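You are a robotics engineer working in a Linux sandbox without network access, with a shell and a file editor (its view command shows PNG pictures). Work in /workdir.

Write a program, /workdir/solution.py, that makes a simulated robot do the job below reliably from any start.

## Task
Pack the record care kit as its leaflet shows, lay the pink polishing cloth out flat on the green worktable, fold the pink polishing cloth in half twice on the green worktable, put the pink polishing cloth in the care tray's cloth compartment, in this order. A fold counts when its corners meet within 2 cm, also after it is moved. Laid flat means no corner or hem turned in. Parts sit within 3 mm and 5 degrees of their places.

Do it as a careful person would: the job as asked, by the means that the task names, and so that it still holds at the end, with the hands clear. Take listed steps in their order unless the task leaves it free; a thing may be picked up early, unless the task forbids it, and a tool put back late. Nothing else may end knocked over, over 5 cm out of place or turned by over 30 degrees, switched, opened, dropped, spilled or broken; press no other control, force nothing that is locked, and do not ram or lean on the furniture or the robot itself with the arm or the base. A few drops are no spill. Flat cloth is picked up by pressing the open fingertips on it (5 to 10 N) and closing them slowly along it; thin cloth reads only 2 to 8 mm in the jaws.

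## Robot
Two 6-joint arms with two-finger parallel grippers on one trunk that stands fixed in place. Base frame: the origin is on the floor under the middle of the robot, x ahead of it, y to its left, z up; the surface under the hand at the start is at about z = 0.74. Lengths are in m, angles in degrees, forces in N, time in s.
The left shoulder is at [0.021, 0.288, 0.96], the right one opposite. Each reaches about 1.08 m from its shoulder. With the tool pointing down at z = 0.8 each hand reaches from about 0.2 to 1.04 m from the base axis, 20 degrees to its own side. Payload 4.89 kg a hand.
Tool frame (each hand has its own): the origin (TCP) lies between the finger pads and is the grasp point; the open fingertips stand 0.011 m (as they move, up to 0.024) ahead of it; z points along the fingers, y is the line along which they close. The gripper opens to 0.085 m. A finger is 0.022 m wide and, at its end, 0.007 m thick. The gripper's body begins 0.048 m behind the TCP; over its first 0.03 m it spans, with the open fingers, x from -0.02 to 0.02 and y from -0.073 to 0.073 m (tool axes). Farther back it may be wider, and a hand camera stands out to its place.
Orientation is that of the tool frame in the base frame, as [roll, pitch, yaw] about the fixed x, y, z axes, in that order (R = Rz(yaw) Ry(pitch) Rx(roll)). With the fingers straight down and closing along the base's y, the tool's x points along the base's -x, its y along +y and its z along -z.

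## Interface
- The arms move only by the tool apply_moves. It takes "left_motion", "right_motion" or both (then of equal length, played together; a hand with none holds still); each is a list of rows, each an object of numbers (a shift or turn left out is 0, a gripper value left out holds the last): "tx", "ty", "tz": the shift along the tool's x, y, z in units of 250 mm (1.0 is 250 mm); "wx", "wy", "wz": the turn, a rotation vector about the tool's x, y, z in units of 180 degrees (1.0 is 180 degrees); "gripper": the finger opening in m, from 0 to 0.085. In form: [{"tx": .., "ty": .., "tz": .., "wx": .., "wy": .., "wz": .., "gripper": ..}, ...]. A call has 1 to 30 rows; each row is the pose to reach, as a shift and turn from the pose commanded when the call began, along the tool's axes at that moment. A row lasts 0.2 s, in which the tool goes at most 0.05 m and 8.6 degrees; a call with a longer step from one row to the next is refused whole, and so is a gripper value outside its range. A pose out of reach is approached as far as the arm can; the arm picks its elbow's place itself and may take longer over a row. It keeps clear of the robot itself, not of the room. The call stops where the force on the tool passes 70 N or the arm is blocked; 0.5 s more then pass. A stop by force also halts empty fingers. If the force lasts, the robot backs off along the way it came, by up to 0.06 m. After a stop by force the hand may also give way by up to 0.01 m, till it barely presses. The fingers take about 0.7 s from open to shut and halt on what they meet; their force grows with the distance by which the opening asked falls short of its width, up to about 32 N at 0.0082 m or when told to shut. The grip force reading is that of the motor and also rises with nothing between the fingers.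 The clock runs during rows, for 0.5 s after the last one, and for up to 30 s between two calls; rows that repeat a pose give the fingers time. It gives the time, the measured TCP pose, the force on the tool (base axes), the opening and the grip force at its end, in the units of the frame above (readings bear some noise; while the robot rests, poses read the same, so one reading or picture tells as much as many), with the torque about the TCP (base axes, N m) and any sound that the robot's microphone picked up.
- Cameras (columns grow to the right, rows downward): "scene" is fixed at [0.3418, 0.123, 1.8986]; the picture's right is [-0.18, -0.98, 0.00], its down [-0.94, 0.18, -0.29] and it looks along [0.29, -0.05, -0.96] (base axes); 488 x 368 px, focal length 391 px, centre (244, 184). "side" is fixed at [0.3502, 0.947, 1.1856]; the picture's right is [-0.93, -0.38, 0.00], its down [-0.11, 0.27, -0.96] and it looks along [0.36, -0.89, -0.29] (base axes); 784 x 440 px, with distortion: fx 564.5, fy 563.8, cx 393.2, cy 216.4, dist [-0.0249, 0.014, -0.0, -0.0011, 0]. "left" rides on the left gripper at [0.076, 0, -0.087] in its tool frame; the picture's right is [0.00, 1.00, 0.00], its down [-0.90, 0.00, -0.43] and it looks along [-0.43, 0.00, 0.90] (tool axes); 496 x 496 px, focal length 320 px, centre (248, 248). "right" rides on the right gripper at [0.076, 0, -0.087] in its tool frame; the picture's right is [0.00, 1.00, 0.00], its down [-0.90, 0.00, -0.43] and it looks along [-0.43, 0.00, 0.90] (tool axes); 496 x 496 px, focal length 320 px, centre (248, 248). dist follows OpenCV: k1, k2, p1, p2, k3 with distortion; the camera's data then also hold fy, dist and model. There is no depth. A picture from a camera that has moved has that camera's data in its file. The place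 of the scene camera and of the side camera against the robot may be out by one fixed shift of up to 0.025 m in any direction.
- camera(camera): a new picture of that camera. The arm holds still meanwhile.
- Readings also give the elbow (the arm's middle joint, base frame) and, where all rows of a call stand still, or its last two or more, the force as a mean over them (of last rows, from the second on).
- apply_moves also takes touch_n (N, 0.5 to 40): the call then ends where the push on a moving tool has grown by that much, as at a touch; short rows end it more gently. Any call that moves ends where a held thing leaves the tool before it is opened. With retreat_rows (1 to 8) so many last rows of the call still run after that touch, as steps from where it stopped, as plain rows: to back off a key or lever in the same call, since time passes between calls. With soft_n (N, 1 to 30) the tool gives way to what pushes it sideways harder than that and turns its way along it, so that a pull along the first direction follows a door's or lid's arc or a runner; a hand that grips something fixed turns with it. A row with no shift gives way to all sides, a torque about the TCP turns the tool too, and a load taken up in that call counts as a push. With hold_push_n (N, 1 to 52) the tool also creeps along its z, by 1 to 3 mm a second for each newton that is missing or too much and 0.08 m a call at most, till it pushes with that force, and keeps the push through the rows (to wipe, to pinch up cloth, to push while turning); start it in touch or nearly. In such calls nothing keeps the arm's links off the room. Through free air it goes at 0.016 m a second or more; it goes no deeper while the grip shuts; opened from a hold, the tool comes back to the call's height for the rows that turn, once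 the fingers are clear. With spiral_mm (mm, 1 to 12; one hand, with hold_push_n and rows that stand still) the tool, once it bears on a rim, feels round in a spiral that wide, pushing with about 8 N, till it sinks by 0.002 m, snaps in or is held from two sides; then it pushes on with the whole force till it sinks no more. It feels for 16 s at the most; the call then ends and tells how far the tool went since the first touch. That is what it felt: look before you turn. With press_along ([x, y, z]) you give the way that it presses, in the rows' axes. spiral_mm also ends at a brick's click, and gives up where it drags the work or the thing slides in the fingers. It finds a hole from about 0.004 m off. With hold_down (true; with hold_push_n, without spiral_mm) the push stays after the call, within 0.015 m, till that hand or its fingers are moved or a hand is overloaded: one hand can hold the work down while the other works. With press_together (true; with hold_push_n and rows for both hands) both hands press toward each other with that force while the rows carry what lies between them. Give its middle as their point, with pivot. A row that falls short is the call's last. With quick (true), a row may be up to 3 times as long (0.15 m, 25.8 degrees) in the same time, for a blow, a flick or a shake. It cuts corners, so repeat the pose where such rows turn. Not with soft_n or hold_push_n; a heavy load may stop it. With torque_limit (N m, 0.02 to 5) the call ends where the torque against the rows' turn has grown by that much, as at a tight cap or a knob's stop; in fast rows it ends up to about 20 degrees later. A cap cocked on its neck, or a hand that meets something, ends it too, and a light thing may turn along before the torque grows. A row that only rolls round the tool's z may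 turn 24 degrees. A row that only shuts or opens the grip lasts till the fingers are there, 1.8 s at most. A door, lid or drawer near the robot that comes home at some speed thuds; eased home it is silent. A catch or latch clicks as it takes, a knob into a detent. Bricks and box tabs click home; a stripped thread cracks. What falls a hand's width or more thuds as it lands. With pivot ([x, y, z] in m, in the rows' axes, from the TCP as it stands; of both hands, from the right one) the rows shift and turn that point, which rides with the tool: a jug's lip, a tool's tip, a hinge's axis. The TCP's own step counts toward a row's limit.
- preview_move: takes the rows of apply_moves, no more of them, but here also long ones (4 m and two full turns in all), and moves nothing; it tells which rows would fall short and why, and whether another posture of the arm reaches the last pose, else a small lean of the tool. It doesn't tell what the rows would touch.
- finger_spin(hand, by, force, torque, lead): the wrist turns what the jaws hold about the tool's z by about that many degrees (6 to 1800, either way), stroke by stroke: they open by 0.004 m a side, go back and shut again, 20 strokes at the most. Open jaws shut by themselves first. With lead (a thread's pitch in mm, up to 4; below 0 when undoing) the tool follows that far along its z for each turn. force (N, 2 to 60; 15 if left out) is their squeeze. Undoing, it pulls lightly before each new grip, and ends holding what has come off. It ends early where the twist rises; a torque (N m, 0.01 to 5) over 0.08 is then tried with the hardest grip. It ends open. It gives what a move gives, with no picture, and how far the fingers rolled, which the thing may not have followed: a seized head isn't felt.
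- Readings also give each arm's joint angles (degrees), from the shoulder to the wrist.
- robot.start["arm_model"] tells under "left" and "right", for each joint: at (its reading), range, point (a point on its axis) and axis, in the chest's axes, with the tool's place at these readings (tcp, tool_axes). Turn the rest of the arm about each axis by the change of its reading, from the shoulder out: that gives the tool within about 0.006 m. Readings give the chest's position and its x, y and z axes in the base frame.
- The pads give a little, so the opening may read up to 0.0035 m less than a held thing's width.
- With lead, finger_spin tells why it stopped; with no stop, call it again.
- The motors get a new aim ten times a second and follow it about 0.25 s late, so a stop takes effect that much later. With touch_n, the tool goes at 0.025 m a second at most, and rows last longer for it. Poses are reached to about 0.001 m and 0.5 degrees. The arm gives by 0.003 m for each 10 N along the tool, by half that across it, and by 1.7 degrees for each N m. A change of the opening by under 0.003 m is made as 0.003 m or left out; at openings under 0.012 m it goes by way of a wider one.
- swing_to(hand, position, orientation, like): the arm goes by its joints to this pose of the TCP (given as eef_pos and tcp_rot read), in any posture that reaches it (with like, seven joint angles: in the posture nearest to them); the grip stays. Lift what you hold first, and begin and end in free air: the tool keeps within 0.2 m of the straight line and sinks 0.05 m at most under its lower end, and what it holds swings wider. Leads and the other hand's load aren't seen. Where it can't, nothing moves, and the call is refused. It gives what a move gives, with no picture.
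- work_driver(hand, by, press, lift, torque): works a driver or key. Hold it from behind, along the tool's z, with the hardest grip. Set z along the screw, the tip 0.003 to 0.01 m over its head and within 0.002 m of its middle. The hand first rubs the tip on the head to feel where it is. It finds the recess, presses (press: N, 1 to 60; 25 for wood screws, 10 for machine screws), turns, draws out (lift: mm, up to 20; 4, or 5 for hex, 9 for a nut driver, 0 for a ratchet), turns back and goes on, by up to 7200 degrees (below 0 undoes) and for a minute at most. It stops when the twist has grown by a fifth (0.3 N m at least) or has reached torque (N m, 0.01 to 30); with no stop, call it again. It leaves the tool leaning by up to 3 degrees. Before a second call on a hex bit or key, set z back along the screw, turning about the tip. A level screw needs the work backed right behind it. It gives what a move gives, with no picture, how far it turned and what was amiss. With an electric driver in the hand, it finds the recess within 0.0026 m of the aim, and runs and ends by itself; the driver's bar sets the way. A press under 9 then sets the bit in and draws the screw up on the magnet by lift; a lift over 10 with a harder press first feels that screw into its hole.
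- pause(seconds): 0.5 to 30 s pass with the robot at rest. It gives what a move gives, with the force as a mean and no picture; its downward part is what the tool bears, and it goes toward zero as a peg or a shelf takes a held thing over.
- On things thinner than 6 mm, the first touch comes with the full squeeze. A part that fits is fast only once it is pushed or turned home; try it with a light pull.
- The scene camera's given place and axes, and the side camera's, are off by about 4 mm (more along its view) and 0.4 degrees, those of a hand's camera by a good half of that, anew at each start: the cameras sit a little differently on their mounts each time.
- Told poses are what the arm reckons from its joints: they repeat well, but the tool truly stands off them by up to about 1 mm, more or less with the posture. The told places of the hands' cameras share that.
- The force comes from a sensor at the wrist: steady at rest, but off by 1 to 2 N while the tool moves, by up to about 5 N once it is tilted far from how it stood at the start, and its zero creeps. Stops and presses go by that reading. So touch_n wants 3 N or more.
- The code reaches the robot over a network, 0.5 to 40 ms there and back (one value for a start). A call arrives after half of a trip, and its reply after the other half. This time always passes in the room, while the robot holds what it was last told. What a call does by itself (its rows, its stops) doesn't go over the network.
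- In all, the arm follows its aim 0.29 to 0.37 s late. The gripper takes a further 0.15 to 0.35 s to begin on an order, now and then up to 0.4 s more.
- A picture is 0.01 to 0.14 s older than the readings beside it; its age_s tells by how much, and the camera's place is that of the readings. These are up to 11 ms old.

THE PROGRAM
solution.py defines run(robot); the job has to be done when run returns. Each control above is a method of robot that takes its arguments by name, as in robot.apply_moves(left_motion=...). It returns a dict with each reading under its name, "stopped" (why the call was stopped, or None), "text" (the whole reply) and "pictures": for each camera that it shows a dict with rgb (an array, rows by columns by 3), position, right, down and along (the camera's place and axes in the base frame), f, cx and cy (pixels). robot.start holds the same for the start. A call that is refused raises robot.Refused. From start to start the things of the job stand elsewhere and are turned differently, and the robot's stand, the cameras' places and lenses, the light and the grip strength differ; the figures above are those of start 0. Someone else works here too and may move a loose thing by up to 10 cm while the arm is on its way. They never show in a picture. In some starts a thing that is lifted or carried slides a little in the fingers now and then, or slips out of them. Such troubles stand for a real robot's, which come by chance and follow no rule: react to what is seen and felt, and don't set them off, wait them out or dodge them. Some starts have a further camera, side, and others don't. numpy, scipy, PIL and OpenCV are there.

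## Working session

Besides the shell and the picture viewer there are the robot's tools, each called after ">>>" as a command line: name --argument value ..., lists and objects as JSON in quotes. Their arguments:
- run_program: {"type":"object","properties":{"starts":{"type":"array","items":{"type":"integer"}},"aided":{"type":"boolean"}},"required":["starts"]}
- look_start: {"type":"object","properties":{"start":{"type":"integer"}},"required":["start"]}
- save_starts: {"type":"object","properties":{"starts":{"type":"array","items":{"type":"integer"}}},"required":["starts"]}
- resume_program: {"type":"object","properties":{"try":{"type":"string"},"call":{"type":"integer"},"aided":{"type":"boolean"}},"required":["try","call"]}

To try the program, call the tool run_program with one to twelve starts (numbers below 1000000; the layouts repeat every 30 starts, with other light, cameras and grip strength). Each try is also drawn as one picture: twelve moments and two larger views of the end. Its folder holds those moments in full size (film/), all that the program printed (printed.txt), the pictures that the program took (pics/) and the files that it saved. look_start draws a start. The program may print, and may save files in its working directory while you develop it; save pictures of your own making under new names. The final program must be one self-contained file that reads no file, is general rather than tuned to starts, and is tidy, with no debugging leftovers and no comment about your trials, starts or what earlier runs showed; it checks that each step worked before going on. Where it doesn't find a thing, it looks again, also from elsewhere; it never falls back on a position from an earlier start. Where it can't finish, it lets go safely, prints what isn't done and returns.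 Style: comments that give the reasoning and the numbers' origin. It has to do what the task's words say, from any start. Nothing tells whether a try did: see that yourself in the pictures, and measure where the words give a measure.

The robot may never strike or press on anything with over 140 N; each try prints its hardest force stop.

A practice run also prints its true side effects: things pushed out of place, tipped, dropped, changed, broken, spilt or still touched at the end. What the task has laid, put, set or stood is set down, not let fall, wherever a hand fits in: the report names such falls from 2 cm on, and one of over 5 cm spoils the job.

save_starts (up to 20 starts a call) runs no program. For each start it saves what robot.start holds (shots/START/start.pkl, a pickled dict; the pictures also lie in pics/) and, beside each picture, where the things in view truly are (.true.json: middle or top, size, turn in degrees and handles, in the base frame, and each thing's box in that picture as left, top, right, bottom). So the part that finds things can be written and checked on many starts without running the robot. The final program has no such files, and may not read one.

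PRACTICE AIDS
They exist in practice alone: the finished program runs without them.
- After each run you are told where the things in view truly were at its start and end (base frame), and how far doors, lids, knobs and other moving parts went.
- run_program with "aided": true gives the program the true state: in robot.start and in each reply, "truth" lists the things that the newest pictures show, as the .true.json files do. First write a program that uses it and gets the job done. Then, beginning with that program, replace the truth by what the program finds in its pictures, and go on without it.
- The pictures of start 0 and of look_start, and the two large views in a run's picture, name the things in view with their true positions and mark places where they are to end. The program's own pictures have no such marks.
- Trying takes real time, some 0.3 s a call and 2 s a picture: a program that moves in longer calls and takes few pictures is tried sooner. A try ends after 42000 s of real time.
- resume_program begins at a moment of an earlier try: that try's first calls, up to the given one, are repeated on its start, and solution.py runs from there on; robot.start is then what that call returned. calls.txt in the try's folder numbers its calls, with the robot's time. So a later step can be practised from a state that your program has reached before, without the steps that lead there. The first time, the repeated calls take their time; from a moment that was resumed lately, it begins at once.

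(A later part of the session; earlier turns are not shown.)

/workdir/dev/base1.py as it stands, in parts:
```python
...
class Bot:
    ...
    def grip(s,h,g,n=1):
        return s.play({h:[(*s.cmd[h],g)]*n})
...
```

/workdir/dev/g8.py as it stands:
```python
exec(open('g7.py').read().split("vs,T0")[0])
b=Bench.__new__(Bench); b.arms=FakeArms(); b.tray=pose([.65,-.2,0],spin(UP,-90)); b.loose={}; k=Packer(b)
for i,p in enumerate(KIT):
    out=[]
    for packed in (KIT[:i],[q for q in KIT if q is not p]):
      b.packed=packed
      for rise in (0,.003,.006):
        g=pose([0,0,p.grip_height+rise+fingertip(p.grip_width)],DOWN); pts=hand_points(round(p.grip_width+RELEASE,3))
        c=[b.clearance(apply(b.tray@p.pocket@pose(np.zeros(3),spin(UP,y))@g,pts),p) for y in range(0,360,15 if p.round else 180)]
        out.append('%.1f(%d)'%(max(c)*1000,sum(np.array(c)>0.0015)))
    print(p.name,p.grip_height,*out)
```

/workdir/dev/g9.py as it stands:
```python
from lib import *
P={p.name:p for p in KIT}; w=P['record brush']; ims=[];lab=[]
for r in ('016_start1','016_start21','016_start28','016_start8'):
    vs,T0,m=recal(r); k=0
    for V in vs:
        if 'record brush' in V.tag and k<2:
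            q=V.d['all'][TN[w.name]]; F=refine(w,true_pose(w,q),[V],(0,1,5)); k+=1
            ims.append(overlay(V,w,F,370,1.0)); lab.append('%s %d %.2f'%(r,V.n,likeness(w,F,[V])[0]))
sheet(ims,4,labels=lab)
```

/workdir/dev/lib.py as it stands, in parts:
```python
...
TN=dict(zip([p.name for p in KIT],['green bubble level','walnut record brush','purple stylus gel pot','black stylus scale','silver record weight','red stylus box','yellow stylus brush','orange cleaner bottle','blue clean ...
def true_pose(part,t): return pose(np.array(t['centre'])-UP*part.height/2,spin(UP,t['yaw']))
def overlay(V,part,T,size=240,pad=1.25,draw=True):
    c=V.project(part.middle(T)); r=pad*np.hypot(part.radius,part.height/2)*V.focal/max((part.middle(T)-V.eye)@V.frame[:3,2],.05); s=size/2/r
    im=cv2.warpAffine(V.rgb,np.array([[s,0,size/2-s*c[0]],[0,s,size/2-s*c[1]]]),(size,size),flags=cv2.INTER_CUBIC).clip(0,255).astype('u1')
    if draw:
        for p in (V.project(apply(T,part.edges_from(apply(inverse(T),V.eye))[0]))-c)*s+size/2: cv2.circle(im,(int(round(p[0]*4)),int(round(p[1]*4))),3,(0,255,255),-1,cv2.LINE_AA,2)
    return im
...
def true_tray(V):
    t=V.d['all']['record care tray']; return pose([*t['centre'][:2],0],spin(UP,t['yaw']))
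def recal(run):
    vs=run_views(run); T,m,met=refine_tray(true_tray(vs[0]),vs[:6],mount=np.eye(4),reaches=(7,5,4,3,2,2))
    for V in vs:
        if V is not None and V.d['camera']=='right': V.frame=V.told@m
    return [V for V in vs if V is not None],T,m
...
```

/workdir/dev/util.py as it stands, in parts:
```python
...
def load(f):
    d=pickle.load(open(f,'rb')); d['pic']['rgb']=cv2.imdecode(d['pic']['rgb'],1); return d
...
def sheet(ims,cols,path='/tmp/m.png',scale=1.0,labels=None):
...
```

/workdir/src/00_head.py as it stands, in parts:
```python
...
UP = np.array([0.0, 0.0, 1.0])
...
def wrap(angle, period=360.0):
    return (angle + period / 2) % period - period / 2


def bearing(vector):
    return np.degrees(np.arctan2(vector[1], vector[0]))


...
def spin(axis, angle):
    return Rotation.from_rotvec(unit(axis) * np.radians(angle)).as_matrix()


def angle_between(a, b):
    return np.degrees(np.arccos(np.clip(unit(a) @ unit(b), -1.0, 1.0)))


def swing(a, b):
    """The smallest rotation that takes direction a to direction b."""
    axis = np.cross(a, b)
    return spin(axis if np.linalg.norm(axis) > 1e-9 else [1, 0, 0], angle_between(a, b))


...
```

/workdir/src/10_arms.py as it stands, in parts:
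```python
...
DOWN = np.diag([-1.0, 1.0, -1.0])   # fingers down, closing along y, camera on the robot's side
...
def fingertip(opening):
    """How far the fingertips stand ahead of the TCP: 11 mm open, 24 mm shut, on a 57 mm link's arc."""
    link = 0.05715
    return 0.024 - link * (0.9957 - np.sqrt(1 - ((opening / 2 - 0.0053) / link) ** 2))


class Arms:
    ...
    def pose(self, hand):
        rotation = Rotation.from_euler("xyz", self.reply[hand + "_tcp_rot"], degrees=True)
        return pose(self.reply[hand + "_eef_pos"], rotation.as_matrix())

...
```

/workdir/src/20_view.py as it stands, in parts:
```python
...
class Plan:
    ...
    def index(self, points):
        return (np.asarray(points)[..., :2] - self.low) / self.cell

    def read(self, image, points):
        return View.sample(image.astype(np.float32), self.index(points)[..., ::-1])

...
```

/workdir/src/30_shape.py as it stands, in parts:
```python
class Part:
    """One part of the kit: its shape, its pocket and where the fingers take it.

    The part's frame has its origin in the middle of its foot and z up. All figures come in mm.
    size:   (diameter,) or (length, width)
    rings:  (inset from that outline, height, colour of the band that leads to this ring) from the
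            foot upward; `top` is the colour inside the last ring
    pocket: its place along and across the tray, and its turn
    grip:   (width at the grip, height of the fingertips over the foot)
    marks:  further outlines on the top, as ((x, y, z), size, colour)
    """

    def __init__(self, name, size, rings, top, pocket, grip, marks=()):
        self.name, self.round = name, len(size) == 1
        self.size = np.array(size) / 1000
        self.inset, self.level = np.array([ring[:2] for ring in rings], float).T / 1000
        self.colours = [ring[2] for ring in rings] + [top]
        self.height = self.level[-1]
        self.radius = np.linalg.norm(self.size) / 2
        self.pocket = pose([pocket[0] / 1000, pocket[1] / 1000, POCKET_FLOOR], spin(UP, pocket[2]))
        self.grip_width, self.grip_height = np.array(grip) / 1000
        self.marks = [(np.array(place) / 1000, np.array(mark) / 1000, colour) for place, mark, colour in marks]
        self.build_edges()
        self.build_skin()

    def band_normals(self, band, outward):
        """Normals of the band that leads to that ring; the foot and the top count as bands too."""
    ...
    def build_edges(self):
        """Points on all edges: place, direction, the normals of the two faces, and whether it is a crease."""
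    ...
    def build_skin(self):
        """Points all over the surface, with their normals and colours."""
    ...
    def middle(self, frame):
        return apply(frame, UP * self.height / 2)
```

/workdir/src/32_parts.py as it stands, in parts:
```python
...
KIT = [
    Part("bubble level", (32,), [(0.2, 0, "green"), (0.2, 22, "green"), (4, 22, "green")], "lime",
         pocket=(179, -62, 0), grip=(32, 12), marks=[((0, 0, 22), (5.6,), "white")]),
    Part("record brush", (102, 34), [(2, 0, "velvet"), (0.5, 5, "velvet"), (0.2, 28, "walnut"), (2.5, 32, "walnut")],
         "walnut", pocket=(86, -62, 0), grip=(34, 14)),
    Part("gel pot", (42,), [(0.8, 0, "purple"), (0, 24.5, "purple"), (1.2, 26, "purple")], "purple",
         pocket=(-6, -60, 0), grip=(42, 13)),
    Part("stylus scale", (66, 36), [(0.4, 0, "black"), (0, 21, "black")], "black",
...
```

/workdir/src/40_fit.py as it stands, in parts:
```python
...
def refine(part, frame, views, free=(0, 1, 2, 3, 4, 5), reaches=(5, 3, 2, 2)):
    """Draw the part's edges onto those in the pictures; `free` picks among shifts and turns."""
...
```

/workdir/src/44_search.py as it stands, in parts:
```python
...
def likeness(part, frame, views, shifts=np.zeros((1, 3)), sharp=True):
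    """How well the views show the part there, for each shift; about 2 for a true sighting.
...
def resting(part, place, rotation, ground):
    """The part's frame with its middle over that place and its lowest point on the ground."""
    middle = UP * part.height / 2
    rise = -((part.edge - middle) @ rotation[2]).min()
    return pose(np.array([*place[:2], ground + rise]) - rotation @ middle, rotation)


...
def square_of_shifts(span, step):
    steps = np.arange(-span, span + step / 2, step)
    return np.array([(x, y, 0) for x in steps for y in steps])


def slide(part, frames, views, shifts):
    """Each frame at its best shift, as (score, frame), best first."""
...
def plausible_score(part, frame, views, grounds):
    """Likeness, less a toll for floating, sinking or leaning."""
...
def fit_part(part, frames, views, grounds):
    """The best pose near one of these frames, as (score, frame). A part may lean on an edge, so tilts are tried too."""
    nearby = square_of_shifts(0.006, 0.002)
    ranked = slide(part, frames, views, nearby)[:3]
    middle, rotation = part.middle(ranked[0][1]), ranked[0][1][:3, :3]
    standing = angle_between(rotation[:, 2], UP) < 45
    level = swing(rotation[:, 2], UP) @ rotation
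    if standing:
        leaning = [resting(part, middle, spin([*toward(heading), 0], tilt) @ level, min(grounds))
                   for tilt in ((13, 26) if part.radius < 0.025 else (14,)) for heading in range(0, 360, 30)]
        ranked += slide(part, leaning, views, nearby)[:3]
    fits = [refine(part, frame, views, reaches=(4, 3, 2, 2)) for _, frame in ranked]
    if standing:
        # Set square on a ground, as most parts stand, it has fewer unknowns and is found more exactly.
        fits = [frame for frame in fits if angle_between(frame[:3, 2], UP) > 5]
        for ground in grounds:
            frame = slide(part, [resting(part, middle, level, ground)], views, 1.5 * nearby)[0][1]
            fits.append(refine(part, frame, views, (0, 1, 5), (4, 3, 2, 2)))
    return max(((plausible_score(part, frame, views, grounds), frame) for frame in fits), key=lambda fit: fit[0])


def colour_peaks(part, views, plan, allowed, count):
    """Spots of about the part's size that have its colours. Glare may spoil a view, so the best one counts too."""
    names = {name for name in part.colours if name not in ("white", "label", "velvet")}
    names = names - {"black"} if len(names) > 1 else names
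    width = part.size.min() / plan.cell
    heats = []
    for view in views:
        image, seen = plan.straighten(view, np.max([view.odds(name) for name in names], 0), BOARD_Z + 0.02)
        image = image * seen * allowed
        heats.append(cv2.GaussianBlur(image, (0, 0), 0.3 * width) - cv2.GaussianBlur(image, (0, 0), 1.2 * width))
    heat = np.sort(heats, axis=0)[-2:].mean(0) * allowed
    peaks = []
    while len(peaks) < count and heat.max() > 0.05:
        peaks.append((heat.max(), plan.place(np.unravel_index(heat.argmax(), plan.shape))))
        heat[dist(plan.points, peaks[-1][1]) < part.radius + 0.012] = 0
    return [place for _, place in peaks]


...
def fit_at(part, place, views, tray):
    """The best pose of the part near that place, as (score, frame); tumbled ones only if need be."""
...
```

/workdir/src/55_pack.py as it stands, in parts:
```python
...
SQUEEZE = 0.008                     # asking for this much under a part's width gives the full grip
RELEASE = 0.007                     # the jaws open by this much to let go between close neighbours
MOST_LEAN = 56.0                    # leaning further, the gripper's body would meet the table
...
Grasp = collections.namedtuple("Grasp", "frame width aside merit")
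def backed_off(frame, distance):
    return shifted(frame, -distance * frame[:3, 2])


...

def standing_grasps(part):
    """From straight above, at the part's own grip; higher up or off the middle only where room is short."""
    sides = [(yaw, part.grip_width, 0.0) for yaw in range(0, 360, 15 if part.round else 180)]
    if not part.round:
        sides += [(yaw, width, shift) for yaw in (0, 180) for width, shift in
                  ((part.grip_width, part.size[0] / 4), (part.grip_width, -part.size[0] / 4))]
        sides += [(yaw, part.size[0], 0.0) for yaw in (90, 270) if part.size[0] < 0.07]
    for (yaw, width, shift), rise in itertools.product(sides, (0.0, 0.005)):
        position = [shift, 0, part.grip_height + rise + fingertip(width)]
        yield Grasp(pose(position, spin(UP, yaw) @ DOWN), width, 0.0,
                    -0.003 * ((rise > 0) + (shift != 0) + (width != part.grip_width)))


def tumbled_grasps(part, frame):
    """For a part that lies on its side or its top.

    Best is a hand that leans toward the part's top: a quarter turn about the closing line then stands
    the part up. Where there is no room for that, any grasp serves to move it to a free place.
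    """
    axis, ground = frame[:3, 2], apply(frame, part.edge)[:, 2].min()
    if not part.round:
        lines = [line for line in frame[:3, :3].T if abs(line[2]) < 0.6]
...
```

```bash
cd /workdir/dev; cat util.py; cat g7.py | head -40; python - <<'E'
import json,glob,numpy as np
for s in range(30):
    out=[]
    for f in glob.glob(f'/workdir/shots/{s}/pics/*scene*.true.json'):
        t=json.load(open(f))
        t=t if isinstance(t,list) else t.get('things',t)
        for q in t:
            c=q.get('centre') or q.get('middle')
            if c and np.hypot(c[0]-.06,c[1]+.42)<0.30: out.append((q['name'],c[:2],round(np.hypot(c[0]-.06,c[1]+.42),3)))
    print(s,out)
E
```

```text
import pickle,glob,sys,numpy as np,cv2
def load(f):
    d=pickle.load(open(f,'rb')); d['pic']['rgb']=cv2.imdecode(d['pic']['rgb'],1); return d
def views(run): return [load(f) for f in sorted(glob.glob(f'/workdir/runs/{run}/v*.pkl'))]
def sheet(ims,cols,path='/tmp/m.png',scale=1.0,labels=None):
    h=max(i.shape[0] for i in ims); w=max(i.shape[1] for i in ims); rows=-(-len(ims)//cols)
    out=np.zeros((rows*h,cols*w,3),'u1')
    for k,i in enumerate(ims):
        i=np.ascontiguousarray(i if i.ndim==3 else np.dstack([i]*3)).astype('u1').copy()
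        if labels: cv2.putText(i,str(labels[k]),(3,13),0,.45,(255,255,0),1)
        out[k//cols*h:k//cols*h+i.shape[0],k%cols*w:k%cols*w+i.shape[1]]=i
    if scale!=1: out=cv2.resize(out,None,fx=scale,fy=scale,interpolation=cv2.INTER_AREA if scale<1 else cv2.INTER_CUBIC)
    cv2.imwrite(path,out[...,::-1])
from lib import *
import time
class FakeArms(Arms):
    def __init__(s):
        s.axis={'left':np.array([.06,.42]),'right':np.array([.06,-.42])}; s.aim={'right':tool([.5,-.2,.9])}
    def can_reach(s,**k): return True
    def move(s,**k): s.last=k; return True
    def gap(s,h): return 1
    def set_grip(s,**k): pass
    def pose(s,h): return s.aim[h]
    reply={'stopped':None}
vs,T0,m=recal('014_start13'); V={V.n:V for V in vs}
b=Bench.__new__(Bench); b.arms=FakeArms(); b.tray,b.packed,b.loose=state(V[56]); b.wide_views=[V[53],V[54],V[55]]
P={p.name:p for p in KIT}; p=P['blue bottle']; s,F=fit_at(p,np.array([.69,-.156]),[V[56]],b.tray); print(s,p.middle(F)); b.loose[p]=F
k=Packer(b); t=time.time(); g,o=k.choose_grasp(p,F); H=F@g.frame; print(g.width,g.aside,g.merit,o,lean_of(H),H[:3,3],H[2,0],time.time()-t)
k.part,k.held,k.width=p,inverse(g.frame),g.width; del b.loose[p]; b.arms.aim['right']=H; t=time.time(); print(k.seats(p,g.frame,g.width)); k.set_down(); print(b.loose[p],time.time()-t)
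for p in KIT:
    for R in (spin([0,1,0],90),spin([1,0,0],90),spin([1,0,0],180),np.eye(3)):
        F=resting(p,[.55,.1],R,.74); t=time.time()
        try:
            g,o=k.choose_grasp(p,F); H=F@g.frame; A=next_attitude(R,g.frame)
            print('%-16s w %.3f lean %2.0f cam %.1f -> tilt %3.0f lean %2.0f  %.1fs |'%(p.name,g.width,lean_of(H),H[2,0],angle_between(A[:,2],UP),lean_of(A@g.frame[:3,:3]),time.time()-t),end='')
        except GiveUp as e: print(e,end='|')
    print()
for n in (38,39,40):
    p=P['stylus box']; s,F=fit_at(p,np.array([.493,-.195]),[V[n]],b.tray); print(n,s,bearing(F[:2,0]),angle_between(F[:3,2],UP))
0 []
1 []
2 []
3 []
4 []
5 []
6 [('black stylus scale', [0.307, -0.431], np.float64(0.247))]
7 []
8 [('black stylus scale', [0.359, -0.427], np.float64(0.299))]
9 []
10 []
11 []
12 [('black stylus scale', [0.315, -0.315], np.float64(0.276))]
13 []
14 []
15 []
16 []
17 [('black stylus scale', [0.326, -0.529], np.float64(0.287)), ('walnut record brush', [0.315, -0.29], np.float64(0.286))]
18 []
19 []
20 []
21 []
22 []
23 []
24 []
25 []
26 []
27 []
28 []
29 []
```

```bash
cd /workdir/dev; python g9.py
```

```text
(no output)
```

View /tmp/m.png

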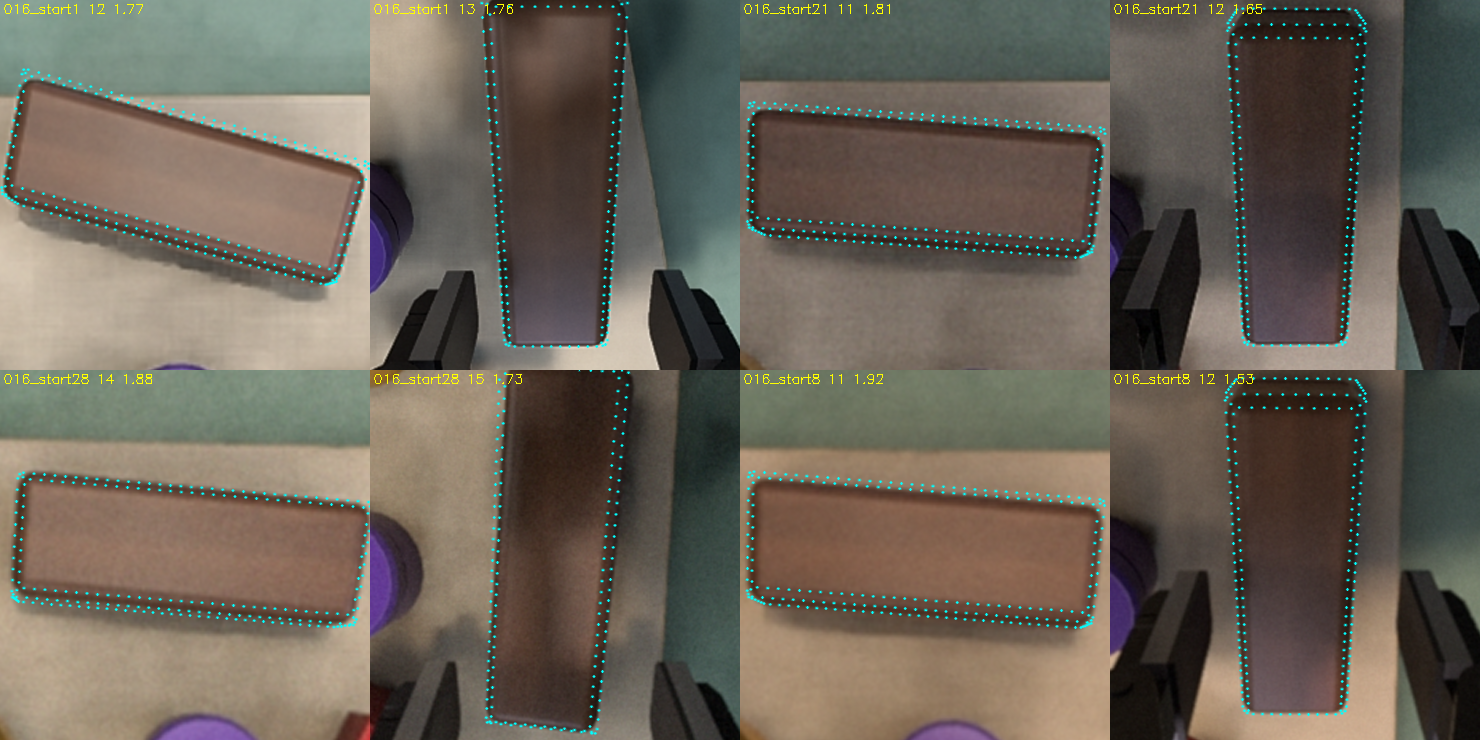

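```bash
cd /workdir/dev; cat > g10.py <<'E'
from lib import *
data=[]
for r in ('016_start1','016_start21','016_start28','016_start8','016_start16','016_start23','014_start0','016_start13'):
    vs,T0,m=recal(r); k=0
    w=KIT[1]
    for V in vs:
        q=V.d['all'].get(TN[w.name])
        if q and q['tilt']<1 and abs(q['centre'][2]-.765)<.002 and ('record brush' in V.tag and k<2 and 'insert' not in V.tag):
            data.append((r,V,true_pose(w,q))); k+=1
pickle.dump(data,open('/tmp/brush.pkl','wb'))
print(len(data))
def mk(p): return Part('b',(102,34),[(p[0],0,'velvet'),(p[1],p[2],'velvet'),(p[3],p[4],'walnut'),(p[5],32,'walnut')],'walnut',(86,-62,0),(34,14))
def score(p):
    P=mk(p); return np.mean([likeness(P,F,[V])[0] for _,V,F in data])
p=np.array([2,.5,5,.2,28,2.5]); best=score(p); print(best)
for step in (2,1,.5,.25):
    for it in range(2):
        for i in range(6):
            for s in (step,-step,2*step,-2*step):
                q=p.copy(); q[i]+=s
                if q.min()<0 or q[4]>31.5: continue
                v=score(q)
                if v>best: best,p=v,q
    print(p,best)
P=mk(p); sheet([overlay(V,P,F,370,1.0) for _,V,F in data[:8]],4)
E
python g10.py
```

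```text
15
1.6068441773705557
[ 4.   0.5 15.   0.2 26.   2.5] 1.6600335216968045
[ 4.   0.5 15.   0.2 29.   1.5] 1.7465357681825964
[ 4.   0.5 14.   0.7 29.   1.5] 1.7806525256272727
[ 4.   0.5 14.5  0.7 29.   1.5] 1.7815521185832308
```

View /tmp/m.png

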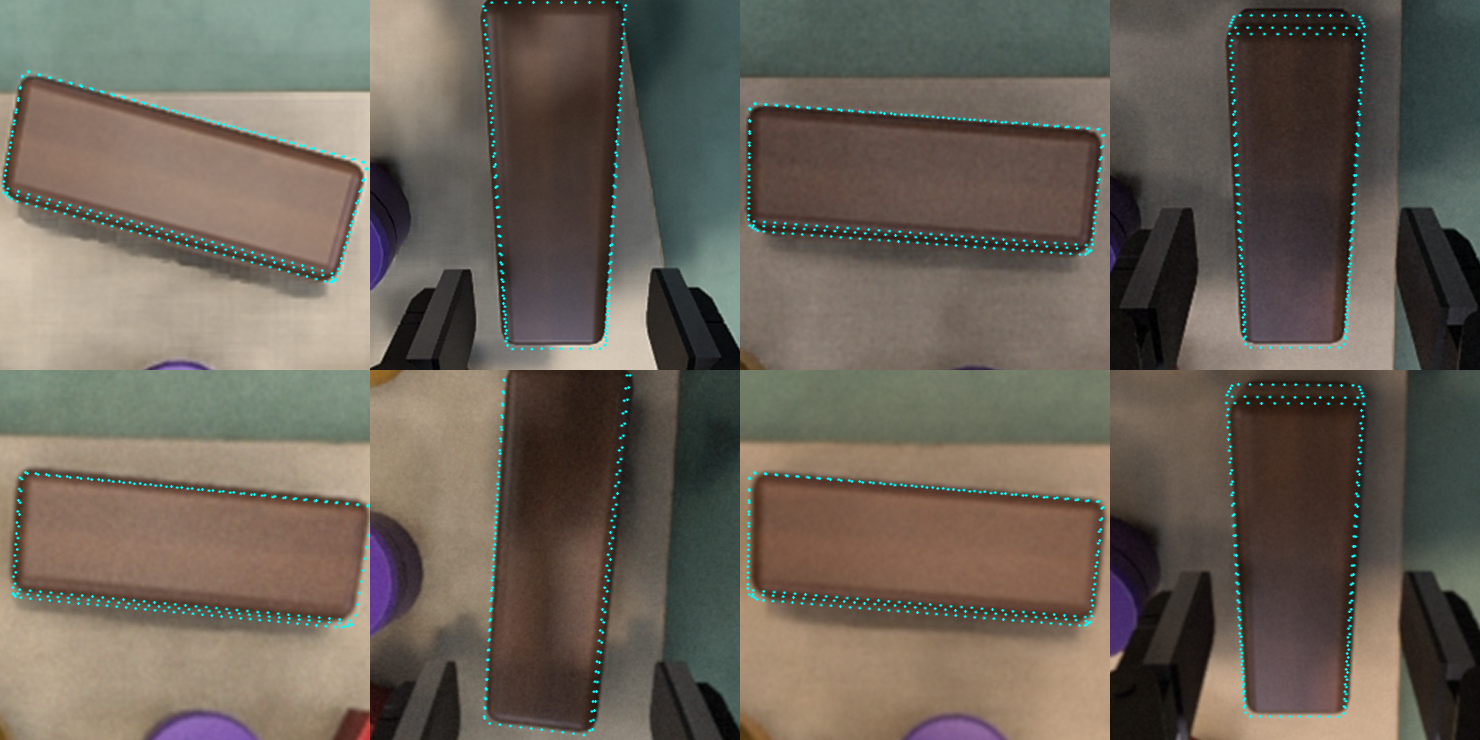

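```bash
cd /workdir; python - <<'E'
import re
p='src/30_shape.py'; s=open(p).read()
s=s.replace("""    marks:  further outlines on the top, as ((x, y, z), size, colour)
""","""    marks:  further outlines on the top, as ((x, y, z), size, colour)
    soft:   its edges are rounded, so that only its outline shows sharply
""")
s=s.replace("pocket, grip, marks=()):","pocket, grip, marks=(), soft=False):")
s=s.replace("""        self.build_edges()
        self.build_skin()
""","""        self.build_edges()
        self.build_skin()
        self.crease &= not soft
""")
open(p,'w').write(s)
E
cd dev; cat > g10.py <<'E'
from lib import *
data=pickle.load(open('/tmp/brush.pkl','rb'))
def mk(p): return Part('b',(102,34),[(p[0],0,'velvet'),(p[1],p[2],'velvet'),(p[3],p[4],'walnut'),(p[6],p[7],'walnut'),(p[5],32,'walnut')],'walnut',(86,-62,0),(34,14),soft=True)
def score(p):
    P=mk(p); return np.mean([likeness(P,F,[V])[0] for _,V,F in data])
p=np.array([3,.3,8,.2,28,4,1.3,31]); best=score(p); print(best)
for step in (1,.5,.25):
    for it in range(2):
        for i in range(8):
            for s in (step,-step,2*step,-2*step):
                q=p.copy(); q[i]+=s
                if q.min()<0 or not q[4]<q[7]<31.9 or q[5]<q[6] or q[6]<q[3]: continue
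                v=score(q)
                if v>best+.002: best,p=v,q
    print(p,best)
P=mk(p); sheet([overlay(V,P,F,370,1.0) for _,V,F in data[:8]],4)
for r,V,F in data:
    s,G=fit_at(P,P.middle(F),[V],true_tray(V)); print(r,V.n,'%.2f'%s,((P.middle(G)-P.middle(F))*1000).round(1),'%.1f'%angle_between(G[:3,2],UP),'%.1f'%wrap(bearing(G[:2,0])-bearing(F[:2,0]),180))
E
python g10.py
```

```text
1.814001353482747
[ 3.   1.3  5.   1.2 28.   4.   1.3 31. ] 1.9064390108891687
[ 3.   1.3  5.   1.2 28.   4.   1.3 31. ] 1.9064390108891687
[ 3.    1.3   5.    1.2  28.    4.    1.3  30.75] 1.9091116394941345
016_start1 12 2.19 [ 0.2 -0.4  0. ] 0.0 -0.2
016_start1 13 1.91 [-0.4 -1.4  0. ] 0.0 -0.2
016_start21 11 2.03 [ 0.  -1.   4.9] 12.3 2.6
016_start21 12 1.92 [-1.1 -1.4  2.7] 11.5 0.0
016_start28 14 2.05 [-1.1 -0.7  7. ] 14.4 2.7
016_start28 15 2.04 [-1.3 -0.7  0.2] 7.5 0.8
016_start8 11 2.40 [-0.8  0.8  0. ] 0.0 0.1
016_start8 12 1.75 [-1.9 -0.3 -1.7] 12.6 0.9
016_start16 11 2.25 [-1.2 -0.4  0. ] 0.0 -0.0
016_start16 12 2.11 [-2.1 -0.4 -2.4] 14.8 0.5
016_start23 11 2.28 [0.  0.2 0. ] 0.0 0.0
014_start0 11 1.88 [4.4 1.9 5.3] 19.8 -1.6
014_start0 12 1.86 [2.5 0.7 0. ] 0.0 -2.3
016_start13 11 2.24 [-0.3  0.6  0. ] 0.0 0.1
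016_start13 12 2.09 [-1.9 -0.2  2.3] 11.2 0.0
```

```bash
cd /workdir/dev; cat > g10.py <<'E'
from lib import *
data=pickle.load(open('/tmp/brush.pkl','rb'))
V_={'old':([(2,0,'velvet'),(.5,5,'velvet'),(.2,28,'walnut'),(2.5,32,'walnut')],False),
'fit':([(4,0,'velvet'),(.5,14,'velvet'),(.7,29,'walnut'),(1.5,32,'walnut')],False),
'soft':([(3,0,'velvet'),(1.3,5,'velvet'),(1.2,28,'walnut'),(1.4,30.7,'walnut'),(4,32,'walnut')],True),
'soft2':([(3,0,'velvet'),(.3,6,'velvet'),(.3,28,'walnut'),(1.3,30.8,'walnut'),(4,32,'walnut')],True),
'soft3':([(2,0,'velvet'),(.5,5,'velvet'),(.5,29,'walnut'),(3,32,'walnut')],True),
'box':([(1.5,0,'velvet'),(.8,5,'velvet'),(1.2,31,'walnut')],True),
}
for n,(rings,soft) in V_.items():
    P=Part('b',(102,34),rings,'walnut',(86,-62,0),(34,14),soft=soft); out=[]
    for i,(r,V,F) in enumerate(data):
        vs=[V]+([data[i-1][1]] if i and data[i-1][0]==r else [])
        G=slide(P,[F],vs,square_of_shifts(.009,.003))[0][1]; G=refine(P,G,vs,(0,1,5),(4,3,2,2))
        s0=plausible_score(P,G,vs,(.74,.749)); s,H=fit_part(P,[G],vs,(.74,.749))
        e=(P.middle(G)-P.middle(F))@F[:3,:3]*1000
        out.append((len(vs),e[0],e[1],wrap(bearing(G[:2,0])-bearing(F[:2,0]),180),s0,s-s0))
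    o=np.array(out); print(n)
    for k in (1,2): print('  ',k,'along',o[o[:,0]==k,1].round(1),'across',o[o[:,0]==k,2].round(1),'yaw',abs(o[o[:,0]==k,3]).max().round(1),'s',o[o[:,0]==k,4].min().round(2),'gain',o[o[:,0]==k,5].max().round(2))
E
python g10.py
```

```text
old
   1 along [ 0.5  0.5  0.3 -2.2  0.6 -0.1 -1.  -0.4] across [-0.9 -1.  -1.  -0.5 -0.7 -1.  -0.2 -1.4] yaw 0.5 s 1.63 gain 0.17
   2 along [ 0.5  0.4  0.1 -0.4  0.8 -0.4 -0.7] across [ 0.8  0.7 -0.7 -0.8 -0.6  0.1 -0.2] yaw 1.0 s 1.64 gain 0.03
fit
   1 along [ 0.2  0.4  1.  -0.9  0.5 -0.3 -1.  -0.7] across [ 0.4  0.2 -1.5 -0.8 -1.1  0.1  0.9 -0.3] yaw 0.2 s 1.98 gain 0.0
   2 along [ 0.9  0.6  0.7 -0.9  0.9 -1.  -0.3] across [ 0.3  0.1 -1.  -0.7 -1.3  1.4 -0.2] yaw 0.5 s 1.84 gain 0.03
soft
   1 along [ 0.5  0.5  0.4 -0.7  0.6 -0.1 -1.1 -0.6] across [ 0.2  0.  -1.6 -0.9 -1.3 -0.1  0.7 -0.4] yaw 0.3 s 2.17 gain 0.01
   2 along [ 0.4  0.7  0.5 -0.3  0.9 -0.7 -0.5] across [-0.  -0.  -1.7 -1.  -1.4  0.9 -0.8] yaw 0.2 s 1.89 gain 0.09
soft2
   1 along [ 0.3  0.4  0.5 -0.9  0.5 -0.3 -0.9 -0.5] across [-0.9  0.3 -1.6 -0.8 -1.5  0.2  0.8 -0.4] yaw 0.3 s 1.71 gain 0.34
   2 along [ 0.6  0.3  0.5 -0.6  0.6 -0.4 -0.7] across [ 0.7  0.6 -1.  -0.8 -0.8  1.1 -0.2] yaw 0.2 s 1.97 gain 0.03
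soft3
   1 along [ 0.3  0.3  0.6 -0.9  0.5 -0.3 -0.9 -0.6] across [-0.6  0.3 -1.6 -0.8 -1.4  0.2  0.8 -0.5] yaw 0.2 s 1.76 gain 0.32
   2 along [ 0.4  0.2  0.4 -0.7  0.5 -0.1 -0.9] across [ 0.7  0.5 -1.2 -0.8 -0.9  1.2 -0.2] yaw 0.3 s 2.02 gain 0.01
box
   1 along [ 0.2  0.4  0.6 -0.9  0.5 -0.3 -1.  -0.7] across [ 0.2  0.1 -1.6 -0.9 -1.3 -0.1  0.7 -0.5] yaw 0.2 s 2.04 gain 0.0
   2 along [ 0.8  0.4  0.5 -0.6  0.8 -0.6 -0.7] across [ 0.  -0.  -1.7 -1.  -1.4  1.2 -0.6] yaw 0.4 s 1.91 gain 0.01
```

```bash
cd /workdir; python - <<'E'
p='src/30_shape.py'; s=open(p).read()
s=s.replace("""    soft:   its edges are rounded, so that only its outline shows sharply
""","").replace(", soft=False):","):").replace("        self.crease &= not soft\n","")
open(p,'w').write(s)
p='src/32_parts.py'; s=open(p).read()
s=s.replace("""[(2, 0, "velvet"), (0.5, 5, "velvet"), (0.2, 28, "walnut"), (2.5, 32, "walnut")],
         "walnut", pocket=(86, -62, 0), grip=(34, 14)),""","""[(2, 0, "velvet"), (0.5, 6, "velvet"), (0.7, 29, "walnut"), (1.5, 32, "walnut")],
         "walnut", pocket=(86, -62, 0), grip=(34, 20)),""")
s=s.replace("grip=(42, 13)","grip=(42, 19)")
open(p,'w').write(s)
p='src/44_search.py'; s=open(p).read()
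old=s[s.index("    fits = [refine(part, frame, views, reaches=(4, 3, 2, 2)) for _, frame in ranked]"):s.index("def colour_peaks")]
new='''    fits = [refine(part, frame, views, reaches=(4, 3, 2, 2)) for _, frame in ranked]
    if standing:
        # Set square on a ground, as most parts stand, it has fewer unknowns and is found more exactly.
        best = max(fits, key=lambda frame: likeness(part, frame, views)[0])
        fits = [frame for frame in fits if angle_between(frame[:3, 2], UP) > 5]
        for ground in grounds:
            frames = [resting(part, middle, level, ground),
                      resting(part, part.middle(best), swing(best[:3, 2], UP) @ best[:3, :3], ground)]
            fits += [refine(part, frame, views, (0, 1, 5), (4, 3, 2, 2))
                     for _, frame in slide(part, frames, views, 1.5 * nearby)]
    return max(((plausible_score(part, frame, views, grounds), frame) for frame in fits), key=lambda fit: fit[0])


'''
s=s.replace(old,new); open(p,'w').write(s)
p='src/55_pack.py'; s=open(p).read()
s=s.replace("RELEASE = 0.007 ","RELEASE = 0.006 ")
old=s[s.index("def standing_grasps"):s.index("def tumbled_grasps")]
new='''def standing_grasps(part):
    """From straight above, at the part's own grip.

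    Higher up or off the middle only where room is short, and leaning only too near the robot's body.
    """
    sides = [(yaw, part.grip_width, 0.0) for yaw in range(0, 360, 15 if part.round else 180)]
    if not part.round:
        sides += [(yaw, width, shift) for yaw in (0, 180) for width, shift in
                  ((part.grip_width, part.size[0] / 4), (part.grip_width, -part.size[0] / 4))]
        sides += [(yaw, part.size[0], 0.0) for yaw in (90, 270) if part.size[0] < 0.07]
    for (yaw, width, shift), (rise, lean) in itertools.product(sides, ((0, 0), (0.005, 0), (0.003, 16), (0.003, -16))):
        tips = pose([shift, 0, part.grip_height + rise], spin(UP, yaw) @ DOWN @ spin([0, 1, 0], lean))
        yield Grasp(backed_off(tips, fingertip(width)), width, 0.0,
                    -0.003 * ((rise > 0) + (shift != 0) + (width != part.grip_width)) - 0.02 * (lean != 0))


'''
s=s.replace(old,new); open(p,'w').write(s)
E
cd dev; cat > g11.py <<'E'
from lib import *
data=pickle.load(open('/tmp/brush.pkl','rb')); P=KIT[1]
for r,V,F in data:
    s,G=fit_at(P,P.middle(F),[V],true_tray(V)); print(r,V.n,'%.2f'%s,((P.middle(G)-P.middle(F))*1000).round(1),'%.1f'%angle_between(G[:3,2],UP),'%.1f'%wrap(bearing(G[:2,0])-bearing(F[:2,0]),180))
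E
python g11.py; python g8.py; cd ..; grep -h TRAYOFF runs/016*/log.txt | sort | uniq -c | sort -rn | head -20
```

```text
016_start1 12 1.91 [-1.3  1.  -9. ] 0.0 -0.1
016_start1 13 1.80 [-0.3 -1.6  0. ] 0.0 -0.5
016_start21 11 2.15 [ 0.2 -0.4  0. ] 0.0 -0.1
016_start21 12 1.55 [ 0.5 -1.2  0. ] 0.0 0.9
016_start28 14 2.15 [-1.8 -0.8  0. ] 0.0 -0.2
016_start28 15 2.01 [-0.3 -0.6  0. ] 0.0 -0.1
016_start8 11 2.21 [-0.8  1.   0. ] 0.0 0.2
016_start8 12 1.68 [-0.5 -0.8  0. ] 0.0 0.4
016_start16 11 2.03 [-1.3 -0.3  0. ] 0.0 0.1
016_start16 12 1.90 [-1.  -1.1  0. ] 0.0 1.0
016_start23 11 2.02 [-1.7  1.7 -9. ] 0.0 0.1
014_start0 11 1.99 [0.7 1.1 0. ] 0.0 0.1
014_start0 12 1.80 [ 1.1 -0.6  2.2] 9.7 -2.5
016_start13 11 1.98 [-0.3  0.7  0. ] 0.0 0.0
016_start13 12 1.79 [-0.1 -1.3  0. ] 0.0 0.4
bubble level 0.012 0.7(0) 1.0(0) 1.2(0) 0.7(0) 1.0(0) 1.2(0)
record brush 0.02 2.7(2) 5.7(2) 8.7(2) 2.7(2) 5.7(2) 8.7(2)
gel pot 0.019 1.9(24) 4.9(24) 7.9(24) 1.9(24) 4.9(24) 7.9(24)
stylus scale 0.012 2.8(2) 5.8(2) 8.8(2) 2.8(2) 5.8(2) 8.8(2)
record weight 0.02 10.7(24) 13.7(24) 16.7(24) 10.7(14) 13.7(14) 16.7(16)
stylus box 0.013 3.5(2) 4.0(2) 4.3(2) 3.5(2) 4.0(2) 4.3(2)
stylus brush 0.02 10.3(24) 13.1(24) 14.6(24) 10.3(24) 13.1(24) 14.6(24)
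orange bottle 0.018 8.4(24) 11.4(24) 14.4(24) 8.4(14) 9.6(14) 11.1(14)
blue bottle 0.042 23.7(24) 24.5(24) 24.9(24) 18.9(24) 20.8(24) 22.9(24)
spindle adapter 0.012 1.5(2) 2.0(2) 2.2(2) 1.5(2) 2.0(2) 2.2(2)
      2   TRAYOFF False [-1.4  0.2]
      2   TRAYOFF False [-1.   0.3]
      2   TRAYOFF False [-0.8  0. ]
      2   TRAYOFF False [ 0.4 -1.9]
      2   TRAYOFF False [ 0.4 -1.5]
      1   TRAYOFF True [-4.4  2.7]
      1   TRAYOFF True [-2.5  3.5]
      1   TRAYOFF True [-2.1  0.7]
      1   TRAYOFF True [-1.  -2.5]
      1   TRAYOFF True [-1.  -2.1]
      1   TRAYOFF True [-0.7 -2.4]
      1   TRAYOFF True [-0.5 -2.5]
      1   TRAYOFF True [-0.5 -2.2]
      1   TRAYOFF True [-0.   3.6]
      1   TRAYOFF True [ 0.4 -2.9]
      1   TRAYOFF False [1.1 1.1]
      1   TRAYOFF False [0.4 0.1]
      1   TRAYOFF False [-1.1  0.3]
      1   TRAYOFF False [-0.7  0.6]
      1   TRAYOFF False [-0.3  0.2]
```

```bash
cd /workdir/runs; for d in 016*; do grep -E "pic v|TRAYOFF" $d/log.txt | grep -B1 TRAYOFF | grep -v '^--' | paste - - | sed "s/^/$d/" | cut -c1-150; done
```

```text
016_start1 [7] pic v003 right take_stock:	  TRAYOFF True [-2.1  0.7]
016_start1 [70] pic v020 right look_over:gel pot,2	  TRAYOFF False [ 0.7 -1.5]
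016_start1 [112] pic v026 right look_over:gel pot,5	  TRAYOFF False [ 0.4 -1.5]
016_start1 [126] pic v028 right look_over:gel pot,6	  TRAYOFF False [ 0.4 -1.5]
016_start1 [171] pic v035 right look_over:gel pot,9	  TRAYOFF False [ 0.4 -1.9]
016_start1 [185] pic v037 right look_over:gel pot,10	  TRAYOFF False [ 0.4 -1.9]
016_start1 [213] pic v041 right look_over:gel pot,12	  TRAYOFF False [ 1.1 -1.9]
016_start12 [65] pic v020 right look_over:record brush,2	  TRAYOFF False [-1.1  0.3]
016_start12 [209] pic v043 right look_over:gel pot,10	  TRAYOFF False [1.1 1.1]
016_start13 [7] pic v003 right take_stock:	  TRAYOFF True [-0.   3.6]
016_start13 [62] pic v018 right look_over:gel pot,2	  TRAYOFF False [ 0.3 -0.3]
016_start13 [118] pic v026 right look_over:gel pot,6	  TRAYOFF False [0.4 0.1]
016_start16 [7] pic v003 right take_stock:	  TRAYOFF True [-2.5  3.5]
016_start16 [73] pic v019 right look_over:gel pot,3	  TRAYOFF True [-0.7 -2.4]
016_start16 [115] pic v025 right look_over:gel pot,6	  TRAYOFF True [-0.5 -2.5]
016_start16 [129] pic v027 right look_over:gel pot,7	  TRAYOFF True [-1.  -2.1]
016_start16 [171] pic v033 right look_over:gel pot,10	  TRAYOFF True [-1.  -2.5]
016_start16 [185] pic v035 right look_over:gel pot,11	  TRAYOFF True [-0.5 -2.2]
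016_start23 [7] pic v003 right take_stock:	  TRAYOFF True [ 0.4 -2.9]
016_start28 [7] pic v003 right take_stock:	  TRAYOFF True [-4.4  2.7]
016_start28 [242] pic v052 right look_over:record weight,1	  TRAYOFF False [-0.3  0.2]
016_start8 [59] pic v017 right look_over:gel pot,2	  TRAYOFF False [-0.8  0. ]
016_start8 [73] pic v019 right look_over:gel pot,3	  TRAYOFF False [-0.8  0. ]
016_start8 [101] pic v023 right look_over:gel pot,5	  TRAYOFF False [-1.4  0.2]
016_start8 [115] pic v025 right look_over:gel pot,6	  TRAYOFF False [-1.4  0.2]
016_start8 [157] pic v031 right look_over:gel pot,9	  TRAYOFF False [-1.   0.3]
016_start8 [171] pic v033 right look_over:gel pot,10	  TRAYOFF False [-1.   0.3]
016_start8 [199] pic v037 right look_over:gel pot,12	  TRAYOFF False [-0.7  0.6]
```

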